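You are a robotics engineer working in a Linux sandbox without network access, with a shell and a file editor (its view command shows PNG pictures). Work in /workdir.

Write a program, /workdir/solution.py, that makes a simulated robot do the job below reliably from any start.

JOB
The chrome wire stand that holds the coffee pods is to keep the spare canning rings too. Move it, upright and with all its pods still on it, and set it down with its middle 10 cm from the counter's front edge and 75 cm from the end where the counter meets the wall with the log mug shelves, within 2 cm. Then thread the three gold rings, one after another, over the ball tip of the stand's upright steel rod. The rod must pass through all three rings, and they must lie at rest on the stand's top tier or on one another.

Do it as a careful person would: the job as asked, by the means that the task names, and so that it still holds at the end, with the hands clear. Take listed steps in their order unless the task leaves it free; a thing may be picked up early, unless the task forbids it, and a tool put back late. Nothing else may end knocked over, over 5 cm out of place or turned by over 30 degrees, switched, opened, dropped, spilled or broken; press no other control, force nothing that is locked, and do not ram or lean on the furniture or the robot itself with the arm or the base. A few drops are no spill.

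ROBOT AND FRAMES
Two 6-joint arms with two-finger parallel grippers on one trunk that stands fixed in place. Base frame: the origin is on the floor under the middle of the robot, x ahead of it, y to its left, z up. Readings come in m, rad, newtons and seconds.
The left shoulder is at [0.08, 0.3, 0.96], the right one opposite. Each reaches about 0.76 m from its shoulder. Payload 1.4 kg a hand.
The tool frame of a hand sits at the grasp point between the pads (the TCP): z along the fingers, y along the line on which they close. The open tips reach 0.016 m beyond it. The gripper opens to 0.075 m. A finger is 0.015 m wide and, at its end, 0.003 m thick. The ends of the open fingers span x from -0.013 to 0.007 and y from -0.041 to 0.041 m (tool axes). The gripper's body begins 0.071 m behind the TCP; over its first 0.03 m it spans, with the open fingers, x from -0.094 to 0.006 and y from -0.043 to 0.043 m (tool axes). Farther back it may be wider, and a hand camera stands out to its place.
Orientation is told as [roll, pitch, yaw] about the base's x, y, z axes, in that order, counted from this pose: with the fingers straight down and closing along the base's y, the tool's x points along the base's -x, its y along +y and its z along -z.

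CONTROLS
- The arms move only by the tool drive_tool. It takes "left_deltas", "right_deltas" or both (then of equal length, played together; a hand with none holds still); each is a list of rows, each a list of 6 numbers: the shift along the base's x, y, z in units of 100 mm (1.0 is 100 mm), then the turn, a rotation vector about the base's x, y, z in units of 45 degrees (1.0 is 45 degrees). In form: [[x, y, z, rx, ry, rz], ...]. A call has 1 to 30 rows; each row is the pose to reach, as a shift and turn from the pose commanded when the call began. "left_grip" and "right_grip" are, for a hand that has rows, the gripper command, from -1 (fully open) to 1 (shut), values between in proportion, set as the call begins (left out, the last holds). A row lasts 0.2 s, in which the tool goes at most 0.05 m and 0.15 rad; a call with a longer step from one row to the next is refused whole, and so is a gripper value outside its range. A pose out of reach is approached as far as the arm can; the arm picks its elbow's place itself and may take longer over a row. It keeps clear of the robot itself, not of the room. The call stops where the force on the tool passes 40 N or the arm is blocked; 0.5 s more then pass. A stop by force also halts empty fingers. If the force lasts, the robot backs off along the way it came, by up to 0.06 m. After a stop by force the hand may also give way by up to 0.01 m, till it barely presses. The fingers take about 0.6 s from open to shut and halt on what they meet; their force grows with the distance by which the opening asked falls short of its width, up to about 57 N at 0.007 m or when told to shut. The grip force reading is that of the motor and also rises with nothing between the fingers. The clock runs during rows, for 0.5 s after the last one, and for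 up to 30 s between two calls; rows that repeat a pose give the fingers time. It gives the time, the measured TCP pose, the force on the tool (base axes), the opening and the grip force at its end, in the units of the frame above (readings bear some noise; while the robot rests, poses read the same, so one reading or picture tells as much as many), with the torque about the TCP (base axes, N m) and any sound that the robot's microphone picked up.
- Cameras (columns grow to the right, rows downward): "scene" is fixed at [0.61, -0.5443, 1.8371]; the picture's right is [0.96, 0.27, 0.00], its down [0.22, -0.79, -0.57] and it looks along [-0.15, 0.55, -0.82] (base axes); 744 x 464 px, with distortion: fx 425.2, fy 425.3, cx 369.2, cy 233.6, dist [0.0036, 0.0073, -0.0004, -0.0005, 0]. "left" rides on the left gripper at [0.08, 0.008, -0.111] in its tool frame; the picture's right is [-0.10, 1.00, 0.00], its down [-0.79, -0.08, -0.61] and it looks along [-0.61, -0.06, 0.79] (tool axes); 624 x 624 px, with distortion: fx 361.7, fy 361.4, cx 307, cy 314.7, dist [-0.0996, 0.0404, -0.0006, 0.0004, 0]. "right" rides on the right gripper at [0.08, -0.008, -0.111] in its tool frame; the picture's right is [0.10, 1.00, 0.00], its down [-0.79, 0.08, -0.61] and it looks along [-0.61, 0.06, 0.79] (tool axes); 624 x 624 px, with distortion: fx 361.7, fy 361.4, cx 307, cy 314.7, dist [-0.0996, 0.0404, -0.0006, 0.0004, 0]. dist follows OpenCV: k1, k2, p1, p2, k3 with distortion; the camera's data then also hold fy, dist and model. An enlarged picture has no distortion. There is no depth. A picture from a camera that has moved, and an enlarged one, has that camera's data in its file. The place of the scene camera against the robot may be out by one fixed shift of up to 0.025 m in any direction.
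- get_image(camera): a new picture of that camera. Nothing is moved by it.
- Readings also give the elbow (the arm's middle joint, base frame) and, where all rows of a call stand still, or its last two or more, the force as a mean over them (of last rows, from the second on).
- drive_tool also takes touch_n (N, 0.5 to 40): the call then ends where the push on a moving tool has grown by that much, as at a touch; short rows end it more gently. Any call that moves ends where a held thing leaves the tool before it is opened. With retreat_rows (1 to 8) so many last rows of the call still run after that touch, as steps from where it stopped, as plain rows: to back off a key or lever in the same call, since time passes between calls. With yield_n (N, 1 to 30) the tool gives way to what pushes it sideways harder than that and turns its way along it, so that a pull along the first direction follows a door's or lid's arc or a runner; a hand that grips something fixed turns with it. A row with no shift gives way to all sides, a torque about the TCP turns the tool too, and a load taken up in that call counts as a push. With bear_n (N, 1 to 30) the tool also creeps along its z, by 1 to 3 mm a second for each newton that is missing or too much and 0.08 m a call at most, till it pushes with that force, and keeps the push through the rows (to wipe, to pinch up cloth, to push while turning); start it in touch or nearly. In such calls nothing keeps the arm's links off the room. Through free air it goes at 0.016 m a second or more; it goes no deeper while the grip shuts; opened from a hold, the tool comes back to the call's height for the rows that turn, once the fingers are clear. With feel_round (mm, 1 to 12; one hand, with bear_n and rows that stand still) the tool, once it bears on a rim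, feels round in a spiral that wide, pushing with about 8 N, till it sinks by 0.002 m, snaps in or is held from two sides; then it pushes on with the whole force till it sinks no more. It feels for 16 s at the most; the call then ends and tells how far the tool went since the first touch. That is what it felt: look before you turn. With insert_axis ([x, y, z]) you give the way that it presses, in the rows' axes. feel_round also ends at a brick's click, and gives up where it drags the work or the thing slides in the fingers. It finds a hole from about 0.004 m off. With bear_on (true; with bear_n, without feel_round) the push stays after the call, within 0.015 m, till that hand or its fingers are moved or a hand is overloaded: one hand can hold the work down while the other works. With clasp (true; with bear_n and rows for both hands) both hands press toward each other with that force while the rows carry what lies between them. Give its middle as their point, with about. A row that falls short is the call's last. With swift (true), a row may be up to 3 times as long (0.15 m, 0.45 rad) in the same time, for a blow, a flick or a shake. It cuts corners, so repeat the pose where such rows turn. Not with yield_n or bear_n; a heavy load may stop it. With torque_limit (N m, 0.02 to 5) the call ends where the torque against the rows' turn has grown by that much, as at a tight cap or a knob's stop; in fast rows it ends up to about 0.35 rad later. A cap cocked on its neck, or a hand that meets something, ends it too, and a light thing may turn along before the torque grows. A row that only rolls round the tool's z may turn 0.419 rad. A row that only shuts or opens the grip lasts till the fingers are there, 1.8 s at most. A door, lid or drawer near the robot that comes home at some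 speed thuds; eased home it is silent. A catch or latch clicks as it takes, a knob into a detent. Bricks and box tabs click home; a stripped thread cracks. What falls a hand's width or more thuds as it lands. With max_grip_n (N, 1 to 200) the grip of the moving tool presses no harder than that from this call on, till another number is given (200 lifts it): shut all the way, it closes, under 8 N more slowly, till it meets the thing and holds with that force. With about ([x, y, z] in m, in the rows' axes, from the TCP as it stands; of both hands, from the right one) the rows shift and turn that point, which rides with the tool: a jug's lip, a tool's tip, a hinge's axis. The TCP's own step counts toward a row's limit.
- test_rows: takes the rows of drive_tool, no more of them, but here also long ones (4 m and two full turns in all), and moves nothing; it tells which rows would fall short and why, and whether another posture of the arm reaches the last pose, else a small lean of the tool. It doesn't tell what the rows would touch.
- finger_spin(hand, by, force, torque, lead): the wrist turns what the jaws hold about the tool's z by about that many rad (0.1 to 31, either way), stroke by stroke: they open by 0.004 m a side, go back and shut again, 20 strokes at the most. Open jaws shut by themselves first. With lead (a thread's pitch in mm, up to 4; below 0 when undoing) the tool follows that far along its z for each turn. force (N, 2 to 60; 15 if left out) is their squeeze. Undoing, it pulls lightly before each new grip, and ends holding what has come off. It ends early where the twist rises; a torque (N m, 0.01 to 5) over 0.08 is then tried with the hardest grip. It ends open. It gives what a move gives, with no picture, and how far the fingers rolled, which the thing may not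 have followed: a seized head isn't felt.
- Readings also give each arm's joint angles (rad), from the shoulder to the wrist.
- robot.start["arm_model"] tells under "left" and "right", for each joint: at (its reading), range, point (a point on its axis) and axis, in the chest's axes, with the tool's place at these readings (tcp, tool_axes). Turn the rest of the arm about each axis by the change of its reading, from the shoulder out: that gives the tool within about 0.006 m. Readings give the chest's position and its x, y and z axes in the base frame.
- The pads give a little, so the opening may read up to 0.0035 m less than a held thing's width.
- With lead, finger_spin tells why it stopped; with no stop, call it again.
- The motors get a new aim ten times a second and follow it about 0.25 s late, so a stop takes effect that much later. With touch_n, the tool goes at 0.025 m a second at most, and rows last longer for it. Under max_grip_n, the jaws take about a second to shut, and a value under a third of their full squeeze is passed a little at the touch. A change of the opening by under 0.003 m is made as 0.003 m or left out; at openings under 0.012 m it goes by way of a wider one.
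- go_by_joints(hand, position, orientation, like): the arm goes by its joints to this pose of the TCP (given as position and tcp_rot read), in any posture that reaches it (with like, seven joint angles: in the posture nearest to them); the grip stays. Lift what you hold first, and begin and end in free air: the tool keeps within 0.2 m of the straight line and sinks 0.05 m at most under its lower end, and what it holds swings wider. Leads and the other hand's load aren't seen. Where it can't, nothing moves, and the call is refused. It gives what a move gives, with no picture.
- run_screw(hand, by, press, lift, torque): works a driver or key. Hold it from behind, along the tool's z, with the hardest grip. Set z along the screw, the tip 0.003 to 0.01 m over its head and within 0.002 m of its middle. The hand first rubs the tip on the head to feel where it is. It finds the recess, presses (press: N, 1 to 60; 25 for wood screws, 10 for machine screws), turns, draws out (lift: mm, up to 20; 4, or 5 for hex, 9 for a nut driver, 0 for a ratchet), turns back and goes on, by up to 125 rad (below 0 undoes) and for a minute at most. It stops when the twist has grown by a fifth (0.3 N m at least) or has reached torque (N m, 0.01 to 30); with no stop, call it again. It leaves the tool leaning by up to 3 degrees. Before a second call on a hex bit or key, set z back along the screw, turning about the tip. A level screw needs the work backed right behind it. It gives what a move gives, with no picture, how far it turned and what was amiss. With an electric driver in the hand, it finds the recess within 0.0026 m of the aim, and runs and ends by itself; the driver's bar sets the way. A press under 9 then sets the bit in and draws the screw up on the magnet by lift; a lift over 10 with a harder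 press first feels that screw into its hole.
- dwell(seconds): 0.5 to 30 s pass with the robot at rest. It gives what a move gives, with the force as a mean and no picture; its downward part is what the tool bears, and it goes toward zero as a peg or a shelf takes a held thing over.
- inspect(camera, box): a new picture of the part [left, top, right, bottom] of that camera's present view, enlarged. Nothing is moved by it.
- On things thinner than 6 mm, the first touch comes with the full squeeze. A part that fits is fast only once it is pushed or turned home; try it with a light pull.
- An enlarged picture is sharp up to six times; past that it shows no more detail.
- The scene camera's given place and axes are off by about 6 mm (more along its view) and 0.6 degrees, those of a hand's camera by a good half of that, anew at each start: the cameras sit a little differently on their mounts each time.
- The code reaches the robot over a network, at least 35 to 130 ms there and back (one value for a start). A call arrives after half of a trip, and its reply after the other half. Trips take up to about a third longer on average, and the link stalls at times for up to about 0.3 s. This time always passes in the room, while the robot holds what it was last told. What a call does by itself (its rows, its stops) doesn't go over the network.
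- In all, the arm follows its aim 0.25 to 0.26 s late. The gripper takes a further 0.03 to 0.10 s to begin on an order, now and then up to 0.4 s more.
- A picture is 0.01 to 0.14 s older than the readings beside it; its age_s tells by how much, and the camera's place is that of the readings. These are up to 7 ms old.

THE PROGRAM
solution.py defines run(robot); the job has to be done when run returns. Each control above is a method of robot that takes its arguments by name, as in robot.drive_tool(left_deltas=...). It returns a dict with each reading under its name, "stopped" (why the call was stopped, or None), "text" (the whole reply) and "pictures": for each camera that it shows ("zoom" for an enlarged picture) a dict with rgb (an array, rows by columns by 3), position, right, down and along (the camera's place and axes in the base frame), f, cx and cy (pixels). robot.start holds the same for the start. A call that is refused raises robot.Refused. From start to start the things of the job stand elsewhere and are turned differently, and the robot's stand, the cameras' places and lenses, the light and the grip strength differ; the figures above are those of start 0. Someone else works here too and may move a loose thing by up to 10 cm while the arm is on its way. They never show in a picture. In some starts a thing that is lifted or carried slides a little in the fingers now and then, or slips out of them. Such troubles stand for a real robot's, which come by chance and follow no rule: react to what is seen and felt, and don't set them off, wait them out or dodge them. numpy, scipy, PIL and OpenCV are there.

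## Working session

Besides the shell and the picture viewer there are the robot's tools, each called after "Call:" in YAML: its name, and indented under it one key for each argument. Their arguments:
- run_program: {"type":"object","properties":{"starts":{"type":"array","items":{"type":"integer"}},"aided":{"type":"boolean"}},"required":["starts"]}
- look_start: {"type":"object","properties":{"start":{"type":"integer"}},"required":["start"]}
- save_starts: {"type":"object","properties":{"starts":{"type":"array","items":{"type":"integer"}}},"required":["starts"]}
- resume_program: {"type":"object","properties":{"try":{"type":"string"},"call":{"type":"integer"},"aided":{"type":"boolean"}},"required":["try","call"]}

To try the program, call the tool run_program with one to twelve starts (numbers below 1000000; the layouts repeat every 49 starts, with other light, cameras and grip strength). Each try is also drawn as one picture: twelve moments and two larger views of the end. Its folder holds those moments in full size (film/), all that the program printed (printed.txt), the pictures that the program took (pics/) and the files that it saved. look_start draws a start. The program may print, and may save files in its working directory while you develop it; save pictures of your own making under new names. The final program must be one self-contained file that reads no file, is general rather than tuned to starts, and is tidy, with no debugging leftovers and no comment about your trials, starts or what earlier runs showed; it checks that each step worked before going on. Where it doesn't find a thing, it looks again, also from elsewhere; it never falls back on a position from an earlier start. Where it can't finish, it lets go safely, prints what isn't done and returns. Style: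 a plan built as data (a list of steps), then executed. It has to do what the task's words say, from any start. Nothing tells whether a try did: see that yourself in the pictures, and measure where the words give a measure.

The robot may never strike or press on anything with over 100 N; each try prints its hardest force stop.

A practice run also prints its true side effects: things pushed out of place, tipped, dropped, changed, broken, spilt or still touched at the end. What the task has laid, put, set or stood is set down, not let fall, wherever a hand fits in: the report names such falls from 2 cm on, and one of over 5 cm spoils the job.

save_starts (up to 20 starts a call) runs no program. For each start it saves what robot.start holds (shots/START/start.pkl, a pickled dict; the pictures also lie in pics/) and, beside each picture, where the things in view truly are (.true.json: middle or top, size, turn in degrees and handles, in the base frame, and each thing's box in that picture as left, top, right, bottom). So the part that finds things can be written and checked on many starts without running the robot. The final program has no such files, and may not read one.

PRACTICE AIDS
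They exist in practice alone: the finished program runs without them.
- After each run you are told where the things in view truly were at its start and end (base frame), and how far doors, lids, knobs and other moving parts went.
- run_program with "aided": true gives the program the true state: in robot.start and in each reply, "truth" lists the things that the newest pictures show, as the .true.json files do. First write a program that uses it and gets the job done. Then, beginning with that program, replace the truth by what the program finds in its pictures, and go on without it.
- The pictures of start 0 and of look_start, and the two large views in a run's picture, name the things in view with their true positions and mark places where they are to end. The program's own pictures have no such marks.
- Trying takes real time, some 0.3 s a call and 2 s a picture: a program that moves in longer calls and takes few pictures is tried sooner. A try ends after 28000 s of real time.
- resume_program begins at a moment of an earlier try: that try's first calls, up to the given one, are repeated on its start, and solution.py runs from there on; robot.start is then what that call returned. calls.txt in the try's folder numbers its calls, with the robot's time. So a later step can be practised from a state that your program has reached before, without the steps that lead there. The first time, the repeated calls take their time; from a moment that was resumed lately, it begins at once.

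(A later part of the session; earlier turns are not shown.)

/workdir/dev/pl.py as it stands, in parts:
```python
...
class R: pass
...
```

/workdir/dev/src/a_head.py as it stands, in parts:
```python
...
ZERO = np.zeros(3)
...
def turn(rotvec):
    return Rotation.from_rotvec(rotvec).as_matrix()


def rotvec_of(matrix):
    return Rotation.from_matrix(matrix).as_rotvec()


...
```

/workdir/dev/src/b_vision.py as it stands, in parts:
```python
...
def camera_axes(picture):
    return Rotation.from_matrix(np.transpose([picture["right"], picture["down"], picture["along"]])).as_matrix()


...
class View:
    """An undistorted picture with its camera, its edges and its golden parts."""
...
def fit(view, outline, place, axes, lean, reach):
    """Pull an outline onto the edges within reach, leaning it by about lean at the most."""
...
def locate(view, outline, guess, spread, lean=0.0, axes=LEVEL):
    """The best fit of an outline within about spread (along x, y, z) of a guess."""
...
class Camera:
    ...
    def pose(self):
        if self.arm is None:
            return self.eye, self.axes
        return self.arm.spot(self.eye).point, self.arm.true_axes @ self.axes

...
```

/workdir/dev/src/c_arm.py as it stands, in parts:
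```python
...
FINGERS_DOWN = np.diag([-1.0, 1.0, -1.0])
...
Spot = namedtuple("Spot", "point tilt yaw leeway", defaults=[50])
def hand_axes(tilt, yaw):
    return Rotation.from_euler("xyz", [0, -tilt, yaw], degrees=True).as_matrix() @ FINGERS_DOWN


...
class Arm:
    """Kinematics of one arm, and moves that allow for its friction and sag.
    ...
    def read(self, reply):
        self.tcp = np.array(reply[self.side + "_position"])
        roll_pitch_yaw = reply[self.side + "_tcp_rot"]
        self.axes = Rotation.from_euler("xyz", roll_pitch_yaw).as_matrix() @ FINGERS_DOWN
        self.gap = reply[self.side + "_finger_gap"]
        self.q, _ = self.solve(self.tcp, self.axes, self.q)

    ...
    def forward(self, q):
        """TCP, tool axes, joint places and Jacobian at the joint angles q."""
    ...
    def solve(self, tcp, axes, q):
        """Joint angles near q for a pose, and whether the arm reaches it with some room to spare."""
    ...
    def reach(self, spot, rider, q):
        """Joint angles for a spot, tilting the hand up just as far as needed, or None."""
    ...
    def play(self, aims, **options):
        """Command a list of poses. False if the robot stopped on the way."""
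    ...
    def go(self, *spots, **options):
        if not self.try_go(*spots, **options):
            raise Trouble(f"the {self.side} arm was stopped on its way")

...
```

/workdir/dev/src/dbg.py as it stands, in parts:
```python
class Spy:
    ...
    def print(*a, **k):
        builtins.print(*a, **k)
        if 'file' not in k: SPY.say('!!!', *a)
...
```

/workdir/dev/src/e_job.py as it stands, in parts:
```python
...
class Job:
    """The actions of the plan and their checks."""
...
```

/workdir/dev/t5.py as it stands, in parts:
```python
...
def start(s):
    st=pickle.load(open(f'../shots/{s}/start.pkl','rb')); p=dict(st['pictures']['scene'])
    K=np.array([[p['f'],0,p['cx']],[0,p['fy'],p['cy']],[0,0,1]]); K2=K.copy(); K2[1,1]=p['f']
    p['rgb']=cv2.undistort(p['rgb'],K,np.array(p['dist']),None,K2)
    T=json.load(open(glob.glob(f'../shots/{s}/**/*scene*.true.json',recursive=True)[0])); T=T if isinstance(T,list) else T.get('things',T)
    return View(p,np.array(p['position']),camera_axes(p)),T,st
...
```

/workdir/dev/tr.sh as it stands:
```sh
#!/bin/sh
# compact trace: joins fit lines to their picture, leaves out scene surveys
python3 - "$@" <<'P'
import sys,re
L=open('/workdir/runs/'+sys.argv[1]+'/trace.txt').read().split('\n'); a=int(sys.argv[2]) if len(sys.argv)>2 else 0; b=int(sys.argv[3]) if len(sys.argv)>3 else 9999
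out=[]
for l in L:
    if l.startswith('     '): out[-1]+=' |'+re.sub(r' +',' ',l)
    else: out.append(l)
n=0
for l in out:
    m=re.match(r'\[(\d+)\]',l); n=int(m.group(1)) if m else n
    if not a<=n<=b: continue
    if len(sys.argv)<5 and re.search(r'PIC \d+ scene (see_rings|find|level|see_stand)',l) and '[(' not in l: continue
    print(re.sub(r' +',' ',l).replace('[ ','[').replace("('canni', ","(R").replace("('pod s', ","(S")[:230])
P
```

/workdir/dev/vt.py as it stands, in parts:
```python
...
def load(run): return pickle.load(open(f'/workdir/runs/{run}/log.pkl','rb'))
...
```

```bash
cd /workdir/dev; cat > t15.py <<'E'
from pl import *
import glob
np.set_printoptions(precision=1,suppress=True,linewidth=200)
for run in sys.argv[1:]:
    L=pickle.load(open('../runs/'+run+'/log.pkl','rb'))
    r=R(); r.start=dict(L[0]['state']); r.start['pictures']={c:dict(p,rgb=np.zeros((624,624,3))) for c,p in L[0]['pics'].items()}
    A={s:Arm(r,s) for s in ('left','right')}
    for i,e in enumerate(L):
        if e['cam'] not in A: continue
        a=A[e['cam']]; j=e['state'][a.side+'_joint angles']; a.q=np.delete(j,2); a.read(e['state'])
        eye,ax=a.camera.pose(); p=e['pic']
        d=(np.array(p['position'])-eye)*1000; w=np.degrees(rotvec_of(camera_axes(p)@ax.T))
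        if np.abs(d).max()>1.5: print(run,i,e['call'],e['tag'],'elb',j[3],d,w,p.get('age_s'))
E
python3 t15.py 013_start33 013_start22 013_start14 013_start17 012_start0 012_start3
```

```text
013_start33 41 72 see_held_ring<take_ring elb 1.037 [-1.7 -0.7 -0. ] [-0.1  0.1 -0. ] 0.04
013_start33 43 77 see_held_ring<thread elb 0.368 [-1.5 -0.1  0.4] [-0.   0.  -0.1] 0.028
013_start33 44 78 orient_by_ball<thread elb 0.368 [-6.3  0.1  7.2] [ 0.1 -0.6 -0. ] 0.031
013_start33 45 80 see_held_ring<thread elb 0.393 [-0.   0.4  1.5] [ 0.1 -0.7 -0.1] 0.047
013_start33 56 100 sight<take_ring elb 0.457 [-0.4 -0.6 -3.6] [ 0.1  0.7 -0.1] 0.032
013_start33 57 104 sight<take_ring elb 0.398 [-1.3 -0.3 -3.2] [ 0.1  0.8 -0. ] 0.046
013_start33 58 108 sight<take_ring elb 0.405 [-0.8 -0.3 -1.7] [ 0.1  0.5 -0.1] 0.037
013_start33 59 114 see_held_ring<take_ring elb 0.421 [-1.  0. -2.] [ 0.   0.5 -0.1] 0.046
013_start33 66 129 sight<take_ring elb 0.354 [-0.9  0.4 -3. ] [ 0.1  0.8 -0.1] 0.036
013_start33 75 147 sight<take_ring elb 0.403 [-2.3  0.6 -6.6] [ 0.3  1.5 -0.1] 0.048
013_start33 79 161 see_held_ring<take_ring elb 0.391 [-1.5  0.5 -2.4] [ 0.1  0.7 -0. ] 0.033
013_start33 80 163 see_held_ring<thread elb 0.991 [ 0.5  0.2 -1.7] [0.  0.5 0. ] 0.025
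013_start22 34 56 sight<orient elb 0.777 [ 0.1 -1.2 -1.6] [0.1 0.  0.1] 0.035
013_start22 35 57 look_at_stack elb 0.777 [ 0.1 -1.2 -1.5] [0.1 0.  0.1] 0.053
013_start22 36 62 sight<take_ring elb 0.56 [-0.3 -0.8 -1.5] [0.  0.1 0.1] 0.025
013_start22 37 64 sight<take_ring elb 0.614 [-1.2 -1.6 -3.3] [-0.1  0.3  0.1] 0.024
013_start22 38 67 sight<take_ring elb 0.627 [-0.3 -1.7 -2. ] [0.  0.2 0.1] 0.031
013_start22 39 71 see_held_ring<take_ring elb 0.552 [-0.3 -1.7 -2. ] [ 0.1 -0.  -0. ] 0.045
013_start22 40 73 see_held_ring<thread elb 0.784 [-0.5 -3.  -3.2] [-0.2  0.4  0.1] 0.024
013_start22 41 75 see_held_ring<thread elb 0.339 [ 0.1 -0.9 -2.4] [0.  0.1 0.1] 0.023
013_start22 42 76 orient_by_ball<thread elb 0.339 [ 0.1 -0.9 -2.5] [0.  0.1 0.1] 0.024
013_start22 43 78 see_held_ring<thread elb 0.339 [-0.1 -0.9 -2.1] [0.  0.1 0. ] 0.039
013_start22 44 79 sight<orient elb 0.339 [-0.1 -0.9 -2.1] [0.  0.1 0. ] 0.034
013_start22 83 132 sight<orient elb 0.693 [-0.4 -1.1 -1.8] [0.1 0.  0.2] 0.024
013_start22 84 133 look_at_stack elb 0.693 [-0.4 -1.  -1.8] [0.1 0.  0.2] 0.022
013_start22 85 138 sight<take_ring elb 0.469 [ 0.6 -1.7 -0.5] [ 0.2 -0.1  0. ] 0.022
013_start22 86 140 sight<take_ring elb 0.511 [ 0.6 -2.1 -1.6] [ 0.2 -0.   0.1] 0.053
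013_start22 88 146 see_held_ring<thread elb 0.824 [-0.3 -1.6 -2. ] [-0.   0.1  0.1] 0.042
013_start22 89 149 see_held_ring<thread elb 0.337 [ 0.3 -1.  -2.7] [0.1 0.  0.2] 0.037
013_start22 90 150 orient_by_ball<thread elb 0.337 [ 0.4 -0.9 -2.7] [0.  0.  0.1] 0.039
013_start22 91 154 see_held_ring<thread elb 0.36 [ 0.3 -0.5 -2.5] [0. 0. 0.] 0.028
013_start22 92 155 orient_by_ball<thread elb 0.36 [ 0.3 -0.5 -2.5] [0. 0. 0.] 0.046
013_start22 93 157 see_held_ring<thread elb 0.36 [-0.  -1.  -3.2] [-0.1  0.3  0. ] 0.028
013_start22 94 158 sight<orient elb 0.36 [-0.  -1.  -3.4] [-0.1  0.3  0. ] 0.029
013_start22 95 164 sight<orient elb 0.761 [-0.1 -1.1 -2.5] [0.1 0.2 0.1] 0.05
013_start22 96 165 look_at_stack<thread elb 0.761 [-0.1 -1.1 -2.5] [0.1 0.2 0.1] 0.031
013_start22 119 195 find<search elb 1.319 [-0.2 -1.7 -0.9] [0.1 0.1 0.1] 0.033
013_start22 126 206 sight<take_ring elb 1.696 [-0.1  0.4 -2. ] [-0.  -0.1  0. ] 0.053
013_start22 127 209 sight<take_ring elb 1.763 [ 0.   0.5 -1.9] [0.  0.  0.1] 0.045
013_start22 128 214 see_held_ring<take_ring elb 1.73 [-0.3  0.4 -1.6] [0.1 0.1 0.1] 0.051
013_start22 129 216 see_held_ring<thread elb 0.764 [ 0.1  0.1 -1.9] [ 0.1 -0.1  0.1] 0.03
013_start22 130 218 see_held_ring<thread elb 0.344 [ 0.5 -0.5 -2.4] [0.1 0.1 0.1] 0.026
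013_start22 131 219 orient_by_ball<thread elb 0.344 [ 0.5 -0.5 -2.5] [0.  0.1 0.1] 0.035
013_start22 132 223 see_held_ring<thread elb 0.407 [ 0.1 -0.5 -2.2] [0.  0.  0.1] 0.044
013_start22 133 224 orient_by_ball<thread elb 0.407 [ 0.1 -0.5 -2.2] [0.  0.  0.1] 0.048
013_start22 134 226 see_held_ring<thread elb 0.375 [ 0.2 -0.4 -2.3] [0.  0.1 0.1] 0.029
013_start22 135 227 sight<orient elb 0.375 [ 0.2 -0.5 -2.3] [0.  0.1 0.1] 0.031
013_start22 156 260 find<search elb 1.326 [ 0.2 -1.7 -0.6] [ 0.  -0.   0.2] 0.045
013_start22 199 319 find<search elb 1.321 [-0.1 -1.6 -0.8] [0.1 0.  0.1] 0.043
013_start22 221 349 find<search elb 1.319 [-0.3 -1.7 -0.6] [0.  0.1 0.1] 0.051
013_start22 222 350 see_rings<find elb 1.319 [-0.3 -1.7 -0.6] [0.  0.1 0.1] 0.048
013_start22 242 378 find<search elb 1.319 [-0.1 -1.6 -1. ] [0.1 0.  0.1] 0.05
013_start22 264 408 find<search elb 1.326 [-0.2 -1.5 -1.1] [0.  0.1 0.2] 0.039
013_start22 308 468 find<search elb 1.319 [-0.2 -1.6 -0.7] [0.  0.1 0.1] 0.051
013_start14 38 67 sight<take_ring elb 1.597 [-0.7  0.4 -2.2] [ 0.   0.1 -0. ] 0.055
013_start14 41 76 see_held_ring<thread elb 0.394 [ 0.4 -0.2 -2.3] [-0.   0.2 -0. ] 0.03
013_start14 42 77 orient_by_ball<thread elb 0.394 [-0.6  0.1 -4.3] [-0.1  0.9 -0. ] 0.054
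013_start14 44 80 sight<orient elb 0.838 [ 0.1 -0.9 -1.8] [ 0.   0.  -0.1] 0.039
013_start14 46 87 look_at_stack<thread elb 1.15 [-1.8 -0.8 -1.5] [-0.2  0.6 -0. ] 0.046
013_start14 59 113 see_held_ring<thread elb 0.438 [ 0.2 -0.3 -1.5] [ 0.1 -0.1 -0. ] 0.042
013_start14 60 114 orient_by_ball<thread elb 0.438 [ 0.2 -0.4 -1.5] [ 0.1 -0.1 -0. ] 0.033
013_start14 61 116 see_held_ring<thread elb 0.374 [ 0.4 -0.6 -1.9] [0.  0.1 0. ] 0.045
013_start14 62 117 orient_by_ball<thread elb 0.374 [ 0.5 -0.7 -2.2] [0.  0.2 0. ] 0.036
013_start14 63 119 see_held_ring<thread elb 0.784 [ 0.  -0.3 -1.5] [0.  0.1 0.1] 0.035
013_start14 64 120 sight<orient elb 0.784 [-0.3  0.2 -2.4] [-0.   0.3  0.1] 0.042
013_start14 74 139 sight<take_ring elb 0.445 [ 1.5 -1.3 -1.8] [ 0.1  0.  -0. ] 0.033
013_start14 75 141 sight<take_ring elb 0.438 [ 1.4 -1.2 -1.6] [ 0.1 -0.   0. ] 0.03
013_start14 80 153 see_held_ring<thread elb 0.665 [ 0.1 -0.4 -1.7] [ 0.  -0.1 -0.1] 0.042
013_start14 81 154 sight<orient elb 0.665 [ 0.2 -0.7 -1.8] [ 0.  -0.  -0.1] 0.049
013_start17 44 78 sight<orient elb 0.841 [ 1.9  0.9 -1.4] [ 0.1 -0.1 -0. ] 0.025
013_start17 81 160 see_held_ring<thread elb 0.269 [-1.  -0.1  2.7] [ 0.2 -0.7 -0. ] 0.019
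013_start17 82 161 orient_by_ball<thread elb 0.269 [-0.6 -0.4  2.4] [ 0.2 -0.5 -0.1] 0.039
012_start0 61 114 look_at_stack<thread elb 1.183 [-1.9 -0.9 -0.7] [0.  0.1 0.1] 0.041
012_start0 70 133 orient_by_ball<thread elb 0.569 [-0.4 -0.2 -1.5] [-0.1  0.3  0. ] 0.047
012_start3 58 94 sight<take_ring elb 0.559 [-0.1 -0.2 -1.7] [ 0.1 -0.   0.1] 0.126
012_start3 62 106 see_held_ring<thread elb 0.386 [-0.1 -0.3 -1.6] [0.1 0.  0. ] 0.14
012_start3 63 107 orient_by_ball<thread elb 0.386 [-0.1 -0.3 -1.6] [0.1 0.  0. ] 0.126
012_start3 94 165 sight<take_ring elb 0.597 [-0.6 -1.7 -1.4] [0.1 0.1 0.2] 0.119
012_start3 97 174 see_held_ring<thread elb 0.757 [-0.4 -1.5 -1. ] [0.1 0.1 0. ] 0.12
012_start3 98 177 see_held_ring<thread elb 0.606 [-0.3 -0.6 -1.6] [0.1 0.1 0.1] 0.141
012_start3 99 178 orient_by_ball<thread elb 0.606 [-0.3 -0.5 -1.7] [0.1 0.1 0.1] 0.123
012_start3 100 180 see_held_ring<thread elb 0.431 [-0.6 -1.2 -1.6] [0.1 0.1 0. ] 0.142
012_start3 116 221 sight<take_ring elb 0.747 [-0.3 -1.5 -1. ] [0.1 0.1 0.1] 0.111
012_start3 117 225 see_held_ring<take_ring elb 0.681 [ 0.1 -2.2 -0.9] [ 0.   0.1 -0. ] 0.128
012_start3 119 230 see_held_ring<thread elb 0.571 [-0.2 -0.7 -1.7] [0.1 0.1 0.1] 0.121
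012_start3 120 231 orient_by_ball<thread elb 0.571 [-0.2 -0.7 -1.8] [0.1 0.1 0.1] 0.113
012_start3 121 233 see_held_ring<thread elb 0.536 [-0.5 -0.8 -1.6] [0.1 0.1 0. ] 0.125
012_start3 122 234 sight<orient elb 0.536 [-0.5 -0.8 -1.7] [0.1 0.1 0. ] 0.114
```

```bash
cd /workdir; dev/tr.sh 013_start33 150 185
```

```text
[150] t=225.6 take_ring r n=1 [699 -454 971] t52 y-12 g40.0 F[-8 2 -2] 
[151] PIC 76 right sight<take_ring | ring_ 0.64 [712 -421 907] d[-5 -1 -10] lean[1.2 -0. ] err[7 -12 -10]
[152] t=227.8 take_ring r n=4 [693 -454 975] t51 y-12 g40.0 F[3 0 0] 
[153] t=228.8 take_ring r n=2 [696 -454 972] t51 y-12 g40.0 F[-9 3 -2] 
[154] t=229.6 take_ring r n=1 [695 -454 952] t49 y-12 g40.0 F[5 0 0] 
[155] PIC 77 right sight<take_ring | ring_ 0.59 [711 -420 913] d[-2 1 -5] lean[0.7 -0.3] err[6 -11 -4]
[156] t=231.2 take_ring r n=2 [693 -453 959] t49 y-12 g40.0 F[-4 0 -2] 
[157] PIC 78 right sight<take_ring | ring_ 0.59 [714 -420 923] d[3 0 5] lean[-0.8 0.3] err[9 -11 6]
[158] t=233.1 take_ring r n=3 [696 -454 936] t49 y-12 g40.0 F[12 -4 2] 
[159] t=234.5 take_ring r n=3 [698 -454 943] t50 y-12 g4.2 F[5 -1 1] 
[160] t=236.7 take_ring r n=7 [699 -455 1000] t54 y-12 g4.2 F[-10 3 -2] 
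[161] PIC 79 right see_held_ring<take_ring [(R[0.701, -0.409, 0.964], 3)] | ring_ 0.00 [716 -421 983] d[0 0 0] lean[-5.5 1.3] err[15 -12 19] | ring_ 0.61 [714 -422 974] d[-3 0 -9] lean[-4.9 1.4] err[13 -13 10]
[162] t=239.5 thread r n=5 [657 -374 978] t48 y-7 g4.2 F[13 -2 2] 
[163] PIC 80 right see_held_ring<thread [(R[0.688, -0.337, 1.012], 6)] | ring_ 0.55 [668 -340 951] d[0 0 0] lean[1.3 0.2] err[-20 -3 -61] | ring_ 0.55 [668 -340 951] d[0 0 0] lean[1.3 0.2] err[-20 -3 -61]
[164] t=246.5 thread r n=30 [657 -377 1180] t68 y-6 g4.2 F[2 1 -3] ['right hand out of reach, approached as far as the arm can: row 26 (row 26: the arm is stretched; short by 0.022 m and 0.052 rad)']
!!! thread ring 2: the right arm was stopped on its way
[165] t=250.9 put_ring_aside r n=17 [662 -378 1044] t49 y-4 g4.2 F[-4 1 -1] 
[166] t=256.5 lay_ring r n=22 [662 -379 1044] t49 y-4 g4.2 F[-2 -1 -1] STOP stopped in row 22 (right hand): the arm was blocked; the commanded pose is now the measured one 
[167] t=257.9 lay_ring r n=3 [662 -379 1044] t49 y-4 g20.2 F[-1 0 -1] ['heard: thud']
[168] t=260.4 lay_ring r n=11 [639 -377 1075] t49 y-4 g20.2 F[-6 1 -7] ['right hand out of reach, approached as far as the arm can: row 9 (row 9: joint 3 at its end (1 is at the shoulder); short by 0.01 m and 0.0 rad)']
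!!! letting go: the right arm was stopped on its way
[169] PIC 81 scene see_stand<find [(R[0.664, -0.338, 0.917], 0)] | stand 0.27 [600 -196 909] d[-1 0 -1] lean[0.4 0.1] err[3 3 -1] | stand 0.27 [600 -196 909] d[0 0 -1] lean[0.4 0.1] err[3 3 -1]
[174] t=268.5 search l n=4 [299 298 1015] t24 y1 g75.0 F[-3 1 -4] 
[175] t=271.0 search l n=9 [262 156 1116] t23 y-35 g75.0 F[-1 1 -4] 
[181] PIC 91 left see_stand<find | stand 0.63 [600 -193 915] d[-1 4 5] lean[1.1 0.3] err[4 7 5] | PODS 1
[182] t=281.6 search l n=11 [260 301 925] t14 y1 g75.0 F[0 1 2] 
```

```bash
cd /workdir; cat dev/raw.py; python3 dev/raw.py runs/013_start33 right | head -40
```

```text
import pickle,sys,numpy as np
from scipy.spatial.transform import Rotation as R
np.set_printoptions(suppress=True,linewidth=200)
L=pickle.load(open(sys.argv[1]+'/log.pkl','rb'))
def ax(p): return R.from_matrix(np.transpose([p['right'],p['down'],p['along']])).as_matrix()
for i,e in enumerate(L[1:],1):
    c=e['cam']
    if c=='scene' or not e['extra']['fits'] or len(sys.argv)>2 and c!=sys.argv[2]: continue
    name,_,_,_,_,(P,A,sc)=e['extra']['fits'][0]
    if sc<0.4: continue
    eye,axes=e['extra']['pose']; M=ax(e['pic'])@axes.T
    P=e['pic']['position']+M@(P-eye); A=M@A
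    nm={'tip_outline':'pod stand','stand_outline':'pod stand','ring_outline':'canning ring'}[name]
    C=P+(0.125*A[:,2] if nm=='pod stand' else 0)
    T=[o for o in e['truth'] if o['name']==nm]
    if not T: continue
    o=min(T,key=lambda o:np.linalg.norm(o['centre']-C)); q=e['state'][c+'_joint angles']; b=q[0]
    Z=R.from_euler('z',-b).as_matrix()
    print(i,e['tag'][:24].ljust(24),c[0],name[:4],'err(rad,tan,z)',(Z@(C-o['centre'])*1000).round().astype(int),'lean',np.degrees((Z@A[:,2])[:2]).round(1),o['tilt'],np.array(q)[[0,1,3,4,5,6]],np.round(e['state'][c+'_contact_force']).astype(int))
38 sight<orient             r stan err(rad,tan,z) [ 5  8 14] lean [-3.1 -3.2] 0 [0.202 0.237 0.935 1.248 1.566 0.   ] [-7 -2 -9]
40 sight<take_ring          r ring err(rad,tan,z) [0 5 9] lean [-3.5 -3.4] 0 [0.522 0.749 1.047 0.508 1.51  0.028] [-8 -5 -3]
41 see_held_ring<take_ring  r ring err(rad,tan,z) [-1  2  9] lean [-3.9 -2.4] 1 [0.525 0.733 1.037 0.517 1.515 0.031] [-4 -2 -2]
42 see_held_ring<thread     r ring err(rad,tan,z) [-1  0  8] lean [-3.3 -2.5] 1 [0.487 0.759 1.    0.541 1.517 0.033] [-7 -4 -2]
43 see_held_ring<thread     r ring err(rad,tan,z) [ 2 -4 16] lean [-17.2  -3.1] 14 [0.229 0.62  0.368 1.059 1.492 0.021] [7 3 3]
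44 orient_by_ball<thread    r tip_ err(rad,tan,z) [12  7 17] lean [-4.1 -3.4] 0 [0.229 0.62  0.368 1.059 1.492 0.021] [7 3 3]
45 see_held_ring<thread     r ring err(rad,tan,z) [ 5 -1 12] lean [-2.1 -2.5] 2 [0.223 0.752 0.393 1.201 1.497 0.012] [7 2 3]
46 sight<orient             r stan err(rad,tan,z) [ 7  2 14] lean [-3.3 -2.9] 0 [0.223 0.752 0.393 1.201 1.497 0.012] [7 2 3]
47 sight<orient             r stan err(rad,tan,z) [ 6  6 16] lean [-3.3 -3.1] 0 [0.164 0.218 0.93  1.237 1.518 0.021] [7 0 7]
48 look_at_stack<thread     r ring err(rad,tan,z) [ 3  3 16] lean [-3.2 -3.1] 0 [0.164 0.218 0.93  1.237 1.518 0.021] [7 0 7]
56 sight<take_ring          r ring err(rad,tan,z) [ 13 -10  26] lean [-4.8 -2.4] 0 [-0.227  1.042  0.457  0.799  1.518  0.028] [-14   3  -4]
57 sight<take_ring          r ring err(rad,tan,z) [ 13 -10  18] lean [-3.3 -2.3] 0 [-0.241  1.047  0.398  0.752  1.513  0.007] [-1  0  0]
58 sight<take_ring          r ring err(rad,tan,z) [ 14 -11  22] lean [-4.  -2.5] 0 [-0.244  1.086  0.405  0.785  1.515  0.005] [-18   6  -5]
66 sight<take_ring          r ring err(rad,tan,z) [ 14 -10  18] lean [-3.5 -2.4] 0 [-0.232  1.129  0.354  0.859  1.529  0.023] [-19   5  -8]
67 sight<take_ring          r ring err(rad,tan,z) [ 8 -9  2] lean [-0.9 -2.1] 0 [-0.248  1.185  0.243  0.806  1.518  0.012] [ 1  0 -1]
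75 sight<take_ring          r ring err(rad,tan,z) [12 -9 16] lean [-3.  -2.3] 0 [-0.232  1.073  0.403  0.775  1.538  0.023] [-15   4  -3]
76 sight<take_ring          r ring err(rad,tan,z) [ 11 -11  16] lean [-3.4 -2.2] 0 [-0.25   1.093  0.426  0.719  1.522  0.009] [-8  2 -2]
77 sight<take_ring          r ring err(rad,tan,z) [  8 -12  12] lean [-2.8 -2.3] 0 [-0.253  1.114  0.436  0.733  1.517  0.005] [5 0 0]
78 sight<take_ring          r ring err(rad,tan,z) [ 10 -11  17] lean [-3.4 -2.3] 0 [-0.251  1.098  0.44   0.74   1.517  0.005] [-4  0 -2]
80 see_held_ring<thread     r ring err(rad,tan,z) [-21  -8 -48] lean [-1.9 -1.8] 6 [-0.134  0.75   0.991  0.557  1.538  0.021] [13 -2  2]
```

```bash
cd /workdir; cat dev/build.sh; cat > dev/x_exp.py <<'E'

def run(robot):
    np.set_printoptions(precision=3, suppress=True, linewidth=200)
    job = Job(robot); arm = job.right
    def probe(tag):
        r = robot.test_rows(right_deltas=[[6,0,0,0,0,0]]); print(tag, 'test', r['text'][:260].replace('\n',' | '))
    print('start', arm.tcp, rotvec_of(arm.axes @ FINGERS_DOWN.T))
    h = arm.home; ax = hand_axes(h.tilt, h.yaw)
    rpy = Rotation.from_matrix(ax @ FINGERS_DOWN.T).as_euler('xyz')
    r = robot.go_by_joints(hand='right', position=h.point.tolist(), orientation=rpy.tolist()); print(r['text'][:200], r['stopped']); print([l for l in r['text'].split('\n') if not l.startswith(('left','right','chest'))])
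    arm.read(r); print('asked', h.point, rpy, 'got', arm.tcp, r['right_tcp_rot'], r['time_s'])
    arm.aim = (h.point, ax)
    for d in (0.0, 0.03, 0, -0.03, 0, 0.03, 0):
        arm.play([(h.point + [d, 0, 0], ax)]); print('cmd dx', d, 'miss mm', (arm.tcp - h.point - [d, 0, 0]) * 1000, np.degrees(rotvec_of(arm.axes @ ax.T)))
    for d in (0.03, 0, -0.03, 0, 0.03, 0):
        arm.play([(h.point + [0, 0, d], ax)]); print('cmd dz', d, 'miss mm', (arm.tcp - h.point - [0, 0, d]) * 1000, np.degrees(rotvec_of(arm.axes @ ax.T)))
    ring = np.array([0.699, -0.402, 0.9175])
    def look(tag):
        eye, axes = arm.camera.pose(); local = (ring - eye) @ axes; c = arm.camera.centre + arm.camera.f * local[:2] / local[2]
        c = np.clip(c, 200, 424)
        r = robot.inspect(camera='right', box=[int(c[0]-200), int(c[1]-200), int(c[0]+200), int(c[1]+200)]); p = r['pictures']['zoom']
        v = View(p, np.array(p['position']), camera_axes(p))
        s = locate(v, ring_outline, ring, np.array([.04, .04, .06]), 0.12)
        print('  ', tag, 't', r.get('time_s'), f'{s.score:.2f} err', ((s.place - ring) * 1000).round(), 'lean', np.degrees(s.axes[:2, 2]).round(1), 'drift', ((v.eye - eye) * 1000).round(), 'elb', arm.q[2].round(2))
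    far = Spot(np.array([0.66, -0.43, 1.0]), 45, -12); near = Spot(np.array([0.60, -0.42, 0.99]), 45, -12)
    arm.go(arm.ready, near); look('near'); arm.read(robot.dwell(seconds=1)); look('near+1')
    def straight(spot, n, lowest):
        arm.limits[0, 2] = lowest - 0.05
        q1 = arm.reach(spot, ZERO, arm.q); q0 = arm.q
        t0 = arm.robot.dwell(seconds=0.5)['time_s']
        ok = arm.play([arm.forward(q)[:2] for q in np.linspace(q0, q1, n + 1)[1:]])
        print('move n', n, 'elbow', q0[2].round(2), '->', q1[2].round(2), 'got', arm.q[2].round(2), ok, 'miss', ((arm.tcp - arm.forward(q1)[0]) * 1000).round())
        look('now')
        for _ in range(2):
            r = robot.dwell(seconds=0.5); arm.read(r); look(f"+{r['time_s']-t0:.1f}")
    far = Spot(np.array([0.69, -0.435, 1.0]), 45, -12)
    for n, lowest in ((12, .6), (4, .6), (12, .42), (5, .42)):
        straight(far, n, lowest); straight(near, n, lowest)
    arm.go(arm.ready, arm.home)
E
cat dev/src/a_head.py dev/src/b_vision.py dev/src/c_arm.py dev/src/d_room.py dev/src/e_job.py dev/x_exp.py > solution.py
```

```text
cd /workdir/dev/src; cat a_head.py b_vision.py c_arm.py d_room.py e_job.py > ../final.py; cat ../final.py dbg.py > ../../solution.py; python3 -c "import ast;ast.parse(open('/workdir/solution.py').read())"
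```

Call:
run_program:
  starts: [33]
  aided: true

```text
start 33: the program ran to its end; ended at 81 s after 75 calls; force stops 0; side effects: none; picture: runs/014_start33/film.png
truly, at the start (base frame, m): pod stand middle [0.656, 0.319, 1.035], turned -180.0 degrees; canning ring middle [0.594, 0.1, 0.917], turned -151.0 degrees; canning ring middle [0.601, -0.018, 0.917], turned -48.0 degrees; canning ring middle [0.699, -0.402, 0.917], turned 166.0 degrees; coffee pod middle [0.625, 0.287, 0.94], turned -180.0 degrees; coffee pod middle [0.624, 0.35, 0.94], turned -180.0 degrees; coffee pod middle [0.688, 0.288, 0.94], turned -180.0 degrees; coffee pod middle [0.687, 0.351, 0.94], turned -180.0 degrees; coffee cabinet right drawer middle [0.717, -0.274, 0.742], slid to 0.0 (shut 0.0, open 0.384); coffee cabinet left drawer middle [0.717, 0.242, 0.742], slid to 0.0 (shut 0.0, open 0.384)
truly, at the end (base frame, m): pod stand middle [0.656, 0.319, 1.035], turned -180.0 degrees; canning ring middle [0.594, 0.1, 0.917], turned -151.0 degrees; canning ring middle [0.601, -0.018, 0.917], turned -48.0 degrees; canning ring middle [0.699, -0.402, 0.917], turned 166.0 degrees; coffee pod middle [0.625, 0.287, 0.94], turned -180.0 degrees; coffee pod middle [0.624, 0.35, 0.94], turned -180.0 degrees; coffee pod middle [0.688, 0.288, 0.94], turned -180.0 degrees; coffee pod middle [0.687, 0.351, 0.94], turned -180.0 degrees; coffee cabinet left drawer middle [0.717, 0.242, 0.742], slid to 0.0 (shut 0.0, open 0.384)
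truly, parts that move: coffee cabinet right drawer slides from 0 (shut) to 384 (open) mm: 0 at the start, 0 to 0 on the way, 0 at the end; coffee cabinet left drawer slides from 0 (shut) to 384 (open) mm: 0 at the start, 0 to 0 on the way, 0 at the end; sideboard left drawer slides from 0 (shut) to 384 (open) mm: 0 at the start, 0 to 0 on the way, 0 at the end
8 -1.7] drift [ 0. -0. -0.] elb 1.2
move n 12 elbow 1.2 -> 0.6 got 0.62 True miss [ 0. -1.  4.]
   now t None 0.56 err [ 4. -8. 12.] lean [-3.7 -1.5] drift [-0.  0. -0.] elb 0.62
   +4.8 t None 0.57 err [ 4. -8. 12.] lean [-3.7 -1.5] drift [-0. -0. -0.] elb 0.62
   +6.5 t None 0.59 err [ 4. -8. 12.] lean [-3.7 -1.5] drift [-0.  0.  0.] elb 0.63
move n 12 elbow 0.63 -> 1.21 got 1.2 True miss [ 1.  0. -7.]
   now t None 0.53 err [ 1. -7. 16.] lean [-3.8 -1.8] drift [-0. -0. -0.] elb 1.2
   +4.7 t None 0.54 err [ 1. -7. 16.] lean [-3.9 -1.8] drift [-0. -0.  0.] elb 1.2
   +6.4 t None 0.54 err [ 1. -7. 16.] lean [-3.8 -1.8] drift [-0. -0.  0.] elb 1.2
move n 4 elbow 1.2 -> 0.6 got 0.59 True miss [ 2. -1. 10.]
   now t None 0.56 err [ 10. -10.  32.] lean [-6.3 -1. ] drift [-2. -0. -4.] elb 0.59
   +3.0 t None 0.57 err [ 5. -8. 13.] lean [-3.7 -1.4] drift [-0. -0. -0.] elb 0.59
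   +4.6 t None 0.55 err [ 5. -8. 13.] lean [-3.7 -1.4] drift [-0. -0. -0.] elb 0.58
move n 4 elbow 0.58 -> 1.21 got 1.18 True miss [ 4. -1. -4.]
   now t None 0.00 err [0. 0. 0.] lean [0. 0.] drift [ 0. -1.  1.] elb 1.18
   +3.1 t None 0.52 err [ 2. -8. 15.] lean [-3.9 -1.8] drift [-0. -0. -0.] elb 1.18
   +4.7 t None 0.53 err [ 2. -8. 16.] lean [-3.9 -1.9] drift [-0. -0. -0.] elb 1.18
move n 12 elbow 1.18 -> 0.43 got 0.38 True miss [ 3. -1. 11.]
   now t None 0.24 err [ 34. -15.  53.] lean [ 0.9 -0.3] drift [-1. -0.  0.] elb 0.38
   +4.8 t None 0.00 err [0. 0. 0.] lean [0. 0.] drift [ 0. -0. -0.] elb 0.43
   +6.4 t None 0.00 err [0. 0. 0.] lean [0. 0.] drift [-0. -0. -0.] elb 0.42
move n 12 elbow 0.42 -> 1.21 got 1.18 True miss [ 4. -0. -4.]
   now t None 0.62 err [-15.  -4. -20.] lean [ 0.4 -2.6] drift [ 1. -0.  1.] elb 1.18
   +4.7 t None 0.54 err [ 2. -8. 16.] lean [-3.9 -1.8] drift [-0. -0. -0.] elb 1.18
   +6.2 t None 0.54 err [ 2. -8. 16.] lean [-3.9 -1.9] drift [-0. -0. -0.] elb 1.18
move n 5 elbow 1.18 -> 0.43 got 0.44 True miss [ 3. -1.  9.]
   now t None 0.58 err [ 17. -11.  50.] lean [-8.4 -0.7] drift [-1. -0.  1.] elb 0.44
   +3.4 t None 0.57 err [11. -9. 16.] lean [-3.8 -1.5] drift [ 1. -0.  2.] elb 0.44
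   +5.0 t None 0.59 err [11. -9. 16.] lean [-3.7 -1.5] drift [-0. -0.  0.] elb 0.43
move n 5 elbow 0.43 -> 1.21 got 1.19 True miss [  1.   1. -10.]
   now t None 0.00 err [0. 0. 0.] lean [0. 0.] drift [ 1. -0. -4.] elb 1.19
   +3.2 t None 0.00 err [0. 0. 0.] lean [0. 0.] drift [-1. -0. -2.] elb 1.19
   +4.8 t None 0.00 err [0. 0. 0.] lean [0. 0.] drift [ 0. -0.  0.] elb 1.2
```

```bash
cd /workdir; head -24 runs/014_start33/printed.txt | cut -c1-400; sed -n 20,75p runs/014_start33/calls.txt | tr '\n' ';'
```

```text
start [ 0.399 -0.298  0.884] [ 0.007 -0.007  0.007]
time_s: 1.4
left_position: [0.3968, 0.2973, 0.8857]
left_tcp_rot: [-0.007, 0.0, -0.01]
left_contact_force: [0.3, -0.6, 0.8]
left_torque: [-0.03, 0.0, -0.01]
left_finger_gap: 0.075
left_grasp_force: 0. None
['time_s: 1.4']
asked [ 0.26 -0.3   0.93] [ 0.    -0.262  0.   ] got [ 0.259 -0.3    0.93 ] [0.004, -0.244, 0.002] 1.4
cmd dx 0.0 miss mm [-0.7  0.4  0.4] [0.166 0.676 0.158]
cmd dx 0.03 miss mm [-3.2  0.9 -1.4] [ 0.167  0.389 -0.071]
cmd dx 0 miss mm [1.2 2.5 0.4] [0.166 0.103 0.044]
cmd dx -0.03 miss mm [2.  1.9 2.2] [ 0.221 -0.126  0.06 ]
cmd dx 0 miss mm [-2.4  1.3 -2.3] [ 0.111  0.389 -0.085]
cmd dx 0.03 miss mm [-1.4  1.8 -1.2] [ 0.111  0.16  -0.085]
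cmd dx 0 miss mm [4.6 1.7 0.6] [ 0.111 -0.011  0.03 ]
cmd dz 0.03 miss mm [-0.7  2.1 -3.1] [0.111 0.619 0.029]
cmd dz 0 miss mm [0.9 1.3 4.1] [ 0.11  -0.298 -0.085]
cmd dz -0.03 miss mm [2.7 1.8 2.3] [ 0.111 -0.183  0.03 ]
cmd dz 0 miss mm [ 1.6  1.4 -4.1] [ 0.111  0.561 -0.085]
cmd dz 0.03 miss mm [ 3.1 -0.2 -3.5] [ 0.112  0.676 -0.2  ]
cmd dz 0 miss mm [ 2.9 -0.3  2.1] [ 0.111 -0.012 -0.085]
   near t None 0.56 err [ 3. -9. 14.] lean [-3.9 -1.7] drift [ 0. -0. -0.] elb 1.2
20 23.5 s drive_tool;21 23.7 s inspect;22 25.3 s dwell;23 25.4 s inspect;24 27.0 s dwell;25 27.1 s inspect;26 28.7 s dwell;27 31.7 s drive_tool;28 31.9 s inspect;29 33.4 s dwell;30 33.5 s inspect;31 35.1 s dwell;32 35.2 s inspect;33 36.6 s dwell;34 38.1 s drive_tool;35 38.2 s inspect;36 39.6 s dwell;37 39.8 s inspect;38 41.2 s dwell;39 41.3 s inspect;40 43.2 s dwell;41 44.6 s drive_tool;42 44.7 s inspect;43 46.3 s dwell;44 46.5 s inspect;45 47.9 s dwell;46 48.0 s inspect;47 49.9 s dwell;48 53.0 s drive_tool;49 53.1 s inspect;50 54.7 s dwell;51 54.8 s inspect;52 56.3 s dwell;53 56.4 s inspect;54 58.0 s dwell;55 61.0 s drive_tool;56 61.1 s inspect;57 62.7 s dwell;58 62.8 s inspect;59 64.2 s dwell;60 64.3 s inspect;61 65.8 s dwell;62 67.5 s drive_tool;63 67.6 s inspect;64 69.2 s dwell;65 69.3 s inspect;66 70.8 s dwell;67 70.9 s inspect;68 72.5 s dwell;69 74.1 s drive_tool;70 74.2 s inspect;71 75.7 s dwell;72 75.8 s inspect;73 77.3 s dwell;74 77.4 s inspect;75 81.3 s drive_tool;
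```

```bash
cd /workdir; cat > dev/x_exp.py <<'E'

def run(robot):
    import pickle
    np.set_printoptions(precision=3, suppress=True, linewidth=200)
    job = Job(robot); arm = job.right; LOG = []
    h = arm.home; ax = hand_axes(h.tilt, h.yaw)
    rpy = Rotation.from_matrix(ax @ FINGERS_DOWN.T).as_euler('xyz')
    arm.read(robot.go_by_joints(hand='right', position=h.point.tolist(), orientation=rpy.tolist())); arm.aim = (h.point, ax)
    def look(tag):
        r = robot.inspect(camera='right', box=[0, 0, 624, 624]); p = dict(r['pictures']['zoom'])
        p['rgb'] = cv2.imencode('.webp', p['rgb'][:, :, ::-1], [cv2.IMWRITE_WEBP_QUALITY, 95])[1]
        LOG.append((tag, p, arm.q.copy()))
    def spot(x): return Spot(np.array([x, -0.3 - (x - .06) * .21, 1.03]), 45, -12)
    arm.go(arm.ready, spot(.5)); arm.limits[0, 2] = 0.3
    def at_elbow(e):
        best = min(np.arange(.4, .72, .0005), key=lambda x: abs(arm.solve(spot(x).point, hand_axes(45, -12), arm.q)[0][2] - e) + (0 if arm.solve(spot(x).point, hand_axes(45, -12), arm.q)[1] else 9))
        return arm.solve(spot(best).point, hand_axes(45, -12), arm.q)[0]
    Q = {e: at_elbow(e) for e in (1.9, 1.2, 0.9, 0.7, 0.55, 0.45)}
    def move(e, n, record=True):
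        q0 = arm.q; ok = arm.play([arm.forward(q)[:2] for q in np.linspace(q0, Q[e], n + 1)[1:]])
        if record: look(f'{q0[2]:.2f}->{e} n{n} {ok} now')
        arm.read(robot.dwell(seconds=2))
        if record: look('   later')
    move(1.9, 10)
    for e, n in ((1.2, 4), (1.9, 4), (1.2, 8), (.7, 2), (1.2, 2), (.7, 4), (1.2, 4), (.9, 1), (1.2, 1), (.9, 5), (.55, 2), (.9, 2), (.55, 5), (.9, 5), (.45, 10), (.9, 10), (.45, 20), (.9, 20)):
        move(e, n)
    pickle.dump((LOG, {k: v for k, v in robot.start.items()}), open('exp.pkl', 'wb'))
    arm.go(arm.ready, arm.home)
E
cat dev/src/a_head.py dev/src/b_vision.py dev/src/c_arm.py dev/src/d_room.py dev/src/e_job.py dev/x_exp.py > solution.py
```

```text
(no output)
```

Call:
run_program:
  starts: [33]
  aided: true

```text
start 33: the program ran to its end; ended at 112 s after 79 calls; force stops 0; side effects: none; picture: runs/015_start33/film.png
truly, at the start (base frame, m): pod stand middle [0.656, 0.319, 1.035], turned -180.0 degrees; canning ring middle [0.594, 0.1, 0.917], turned -151.0 degrees; canning ring middle [0.601, -0.018, 0.917], turned -48.0 degrees; canning ring middle [0.699, -0.402, 0.917], turned 166.0 degrees; coffee pod middle [0.625, 0.287, 0.94], turned -180.0 degrees; coffee pod middle [0.624, 0.35, 0.94], turned -180.0 degrees; coffee pod middle [0.688, 0.288, 0.94], turned -180.0 degrees; coffee pod middle [0.687, 0.351, 0.94], turned -180.0 degrees; coffee cabinet right drawer middle [0.717, -0.274, 0.742], slid to 0.0 (shut 0.0, open 0.384); coffee cabinet left drawer middle [0.717, 0.242, 0.742], slid to 0.0 (shut 0.0, open 0.384)
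truly, at the end (base frame, m): pod stand middle [0.656, 0.319, 1.035], turned -180.0 degrees; canning ring middle [0.594, 0.1, 0.917], turned -151.0 degrees; canning ring middle [0.601, -0.018, 0.917], turned -48.0 degrees; canning ring middle [0.699, -0.402, 0.917], turned 166.0 degrees; coffee pod middle [0.625, 0.287, 0.94], turned -180.0 degrees; coffee pod middle [0.624, 0.35, 0.94], turned -180.0 degrees; coffee pod middle [0.688, 0.288, 0.94], turned -180.0 degrees; coffee pod middle [0.687, 0.351, 0.94], turned -180.0 degrees; coffee cabinet left drawer middle [0.717, 0.242, 0.742], slid to 0.0 (shut 0.0, open 0.384)
truly, parts that move: coffee cabinet right drawer slides from 0 (shut) to 384 (open) mm: 0 at the start, 0 to 0 on the way, 0 at the end; coffee cabinet left drawer slides from 0 (shut) to 384 (open) mm: 0 at the start, 0 to 0 on the way, 0 at the end
```

```bash
cd /workdir/dev; cat > t16.py <<'E'
from pl import *
np.set_printoptions(precision=1,suppress=True,linewidth=200)
LOG,start=pickle.load(open('../runs/015_start33/exp.pkl','rb'))
r=R(); r.start=start; arm=Arm(r,'right'); ring=np.array([0.699,-0.402,0.9175])
for tag,p,q in LOG:
    p=dict(p,rgb=cv2.imdecode(p['rgb'],1)[:,:,::-1]); v=View(p,np.array(p['position']),camera_axes(p))
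    _,_,places,J=arm.forward(q); h=J[3:,2]; best=None
    for lag in sorted(np.arange(-.3,.31,.02),key=abs):
        M=turn(h*lag); g=places[2]+M@(ring+[.003,-.008,.014]-places[2]); A=M@turn(np.radians([1.7,-3.8,0]))
        s=fit(v,ring_outline,g,A,0.05,0.008)
        if best is None or s.score>best[1].score+.02: best=(lag,s)
    s=best[1]; print(tag.ljust(28),f'{s.score:.2f} lag {best[0]:.2f}',((s.place-ring)*1000).round(),np.degrees(s.axes[:2,2]),'elb',round(q[2],2))
E
python3 t16.py
```

```text
1.63->1.9 n10 True now       0.67 lag 0.00 [ 7.  1. 24.] [-3.7 -1.3] elb 1.89
   later                     0.67 lag 0.00 [ 7.  0. 24.] [-3.9 -1.6] elb 1.89
1.89->1.2 n4 True now        0.62 lag 0.00 [ 6. -6. 15.] [-4.2 -1.6] elb 1.2
   later                     0.64 lag -0.20 [ 65.   4. 128.] [-1.6 -1.7] elb 1.2
1.20->1.9 n4 True now        0.71 lag 0.00 [ 7.  1. 24.] [-4.  -1.7] elb 1.9
   later                     0.68 lag 0.00 [ 8.  1. 23.] [-4.  -1.6] elb 1.9
1.90->1.2 n8 True now        0.62 lag 0.00 [ 6. -5. 16.] [-4.2 -1.6] elb 1.21
   later                     0.62 lag 0.00 [ 6. -5. 16.] [-4.2 -1.6] elb 1.21
1.21->0.7 n2 True now        0.65 lag -0.24 [ 67. -10. 130.] [-2.5 -1.4] elb 0.73
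   later                     0.62 lag -0.24 [ 71. -11. 127.] [-1.6 -1.7] elb 0.71
0.71->1.2 n2 True now        0.64 lag -0.20 [ 66.   3. 125.] [-1.3 -2. ] elb 1.18
   later                     0.63 lag -0.20 [ 73.   4. 127.] [-2.  -1.8] elb 1.18
1.18->0.7 n4 True now        0.64 lag -0.24 [ 74. -11. 128.] [-1.6 -1.8] elb 0.72
   later                     0.64 lag -0.24 [ 71. -11. 128.] [-1.5 -1.6] elb 0.71
0.71->1.2 n4 True now        0.64 lag -0.20 [ 70.   6. 126.] [-2.3 -2. ] elb 1.2
   later                     0.65 lag -0.20 [ 72.   6. 126.] [-2.4 -1.9] elb 1.2
1.20->0.9 n1 True now        0.63 lag -0.22 [ 76.  -6. 127.] [-1.6 -1.7] elb 0.91
   later                     0.61 lag 0.00 [ 5. -6. 14.] [-3.9 -1.6] elb 0.91
0.91->1.2 n1 True now        0.64 lag -0.20 [ 60.   4. 125.] [-2.2 -1.7] elb 1.17
   later                     0.65 lag -0.20 [ 60.   4. 125.] [-2.2 -1.7] elb 1.17
1.17->0.9 n5 True now        0.63 lag -0.22 [ 74.  -6. 128.] [-1.5 -1.6] elb 0.91
   later                     0.63 lag -0.22 [ 76.  -6. 128.] [-1.7 -1.6] elb 0.91
0.91->0.55 n2 True now       0.62 lag -0.26 [ 73. -12. 136.] [-3.7 -1.4] elb 0.6
   later                     0.61 lag -0.24 [ 74. -13. 128.] [-1.6 -1.6] elb 0.6
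0.60->0.9 n2 True now        0.63 lag -0.20 [ 67.  -6. 118.] [ 0.1 -1.9] elb 0.88
   later                     0.62 lag -0.22 [ 69.  -5. 126.] [-1.9 -1.7] elb 0.89
0.89->0.55 n5 True now       0.61 lag -0.24 [ 72. -12. 127.] [-1.8 -1.8] elb 0.57
   later                     0.62 lag -0.24 [ 75. -12. 127.] [-1.9 -1.7] elb 0.57
0.57->0.9 n5 True now        0.63 lag 0.00 [ 5. -7. 15.] [-4.1 -1.6] elb 0.9
   later                     0.64 lag 0.00 [ 5. -7. 15.] [-4.  -1.7] elb 0.9
0.90->0.45 n10 True now      0.61 lag -0.26 [ 84. -12. 131.] [-2.8 -1.6] elb 0.48
   later                     0.60 lag 0.00 [10. -7. 15.] [-3.8 -1.7] elb 0.47
0.47->0.9 n10 True now       0.62 lag 0.00 [ 5. -6. 14.] [-4.  -1.6] elb 0.9
   later                     0.62 lag 0.00 [ 5. -6. 15.] [-4.1 -1.7] elb 0.9
0.90->0.45 n20 True now      0.62 lag -0.26 [ 78. -13. 127.] [-2.2 -1.6] elb 0.46
   later                     0.61 lag 0.00 [11. -8. 16.] [-3.9 -1.9] elb 0.44
0.44->0.9 n20 True now       0.62 lag -0.22 [ 71.  -5. 125.] [-2.2 -1.9] elb 0.89
   later                     0.63 lag -0.22 [ 69.  -5. 124.] [-2.4 -1.7] elb 0.9
```

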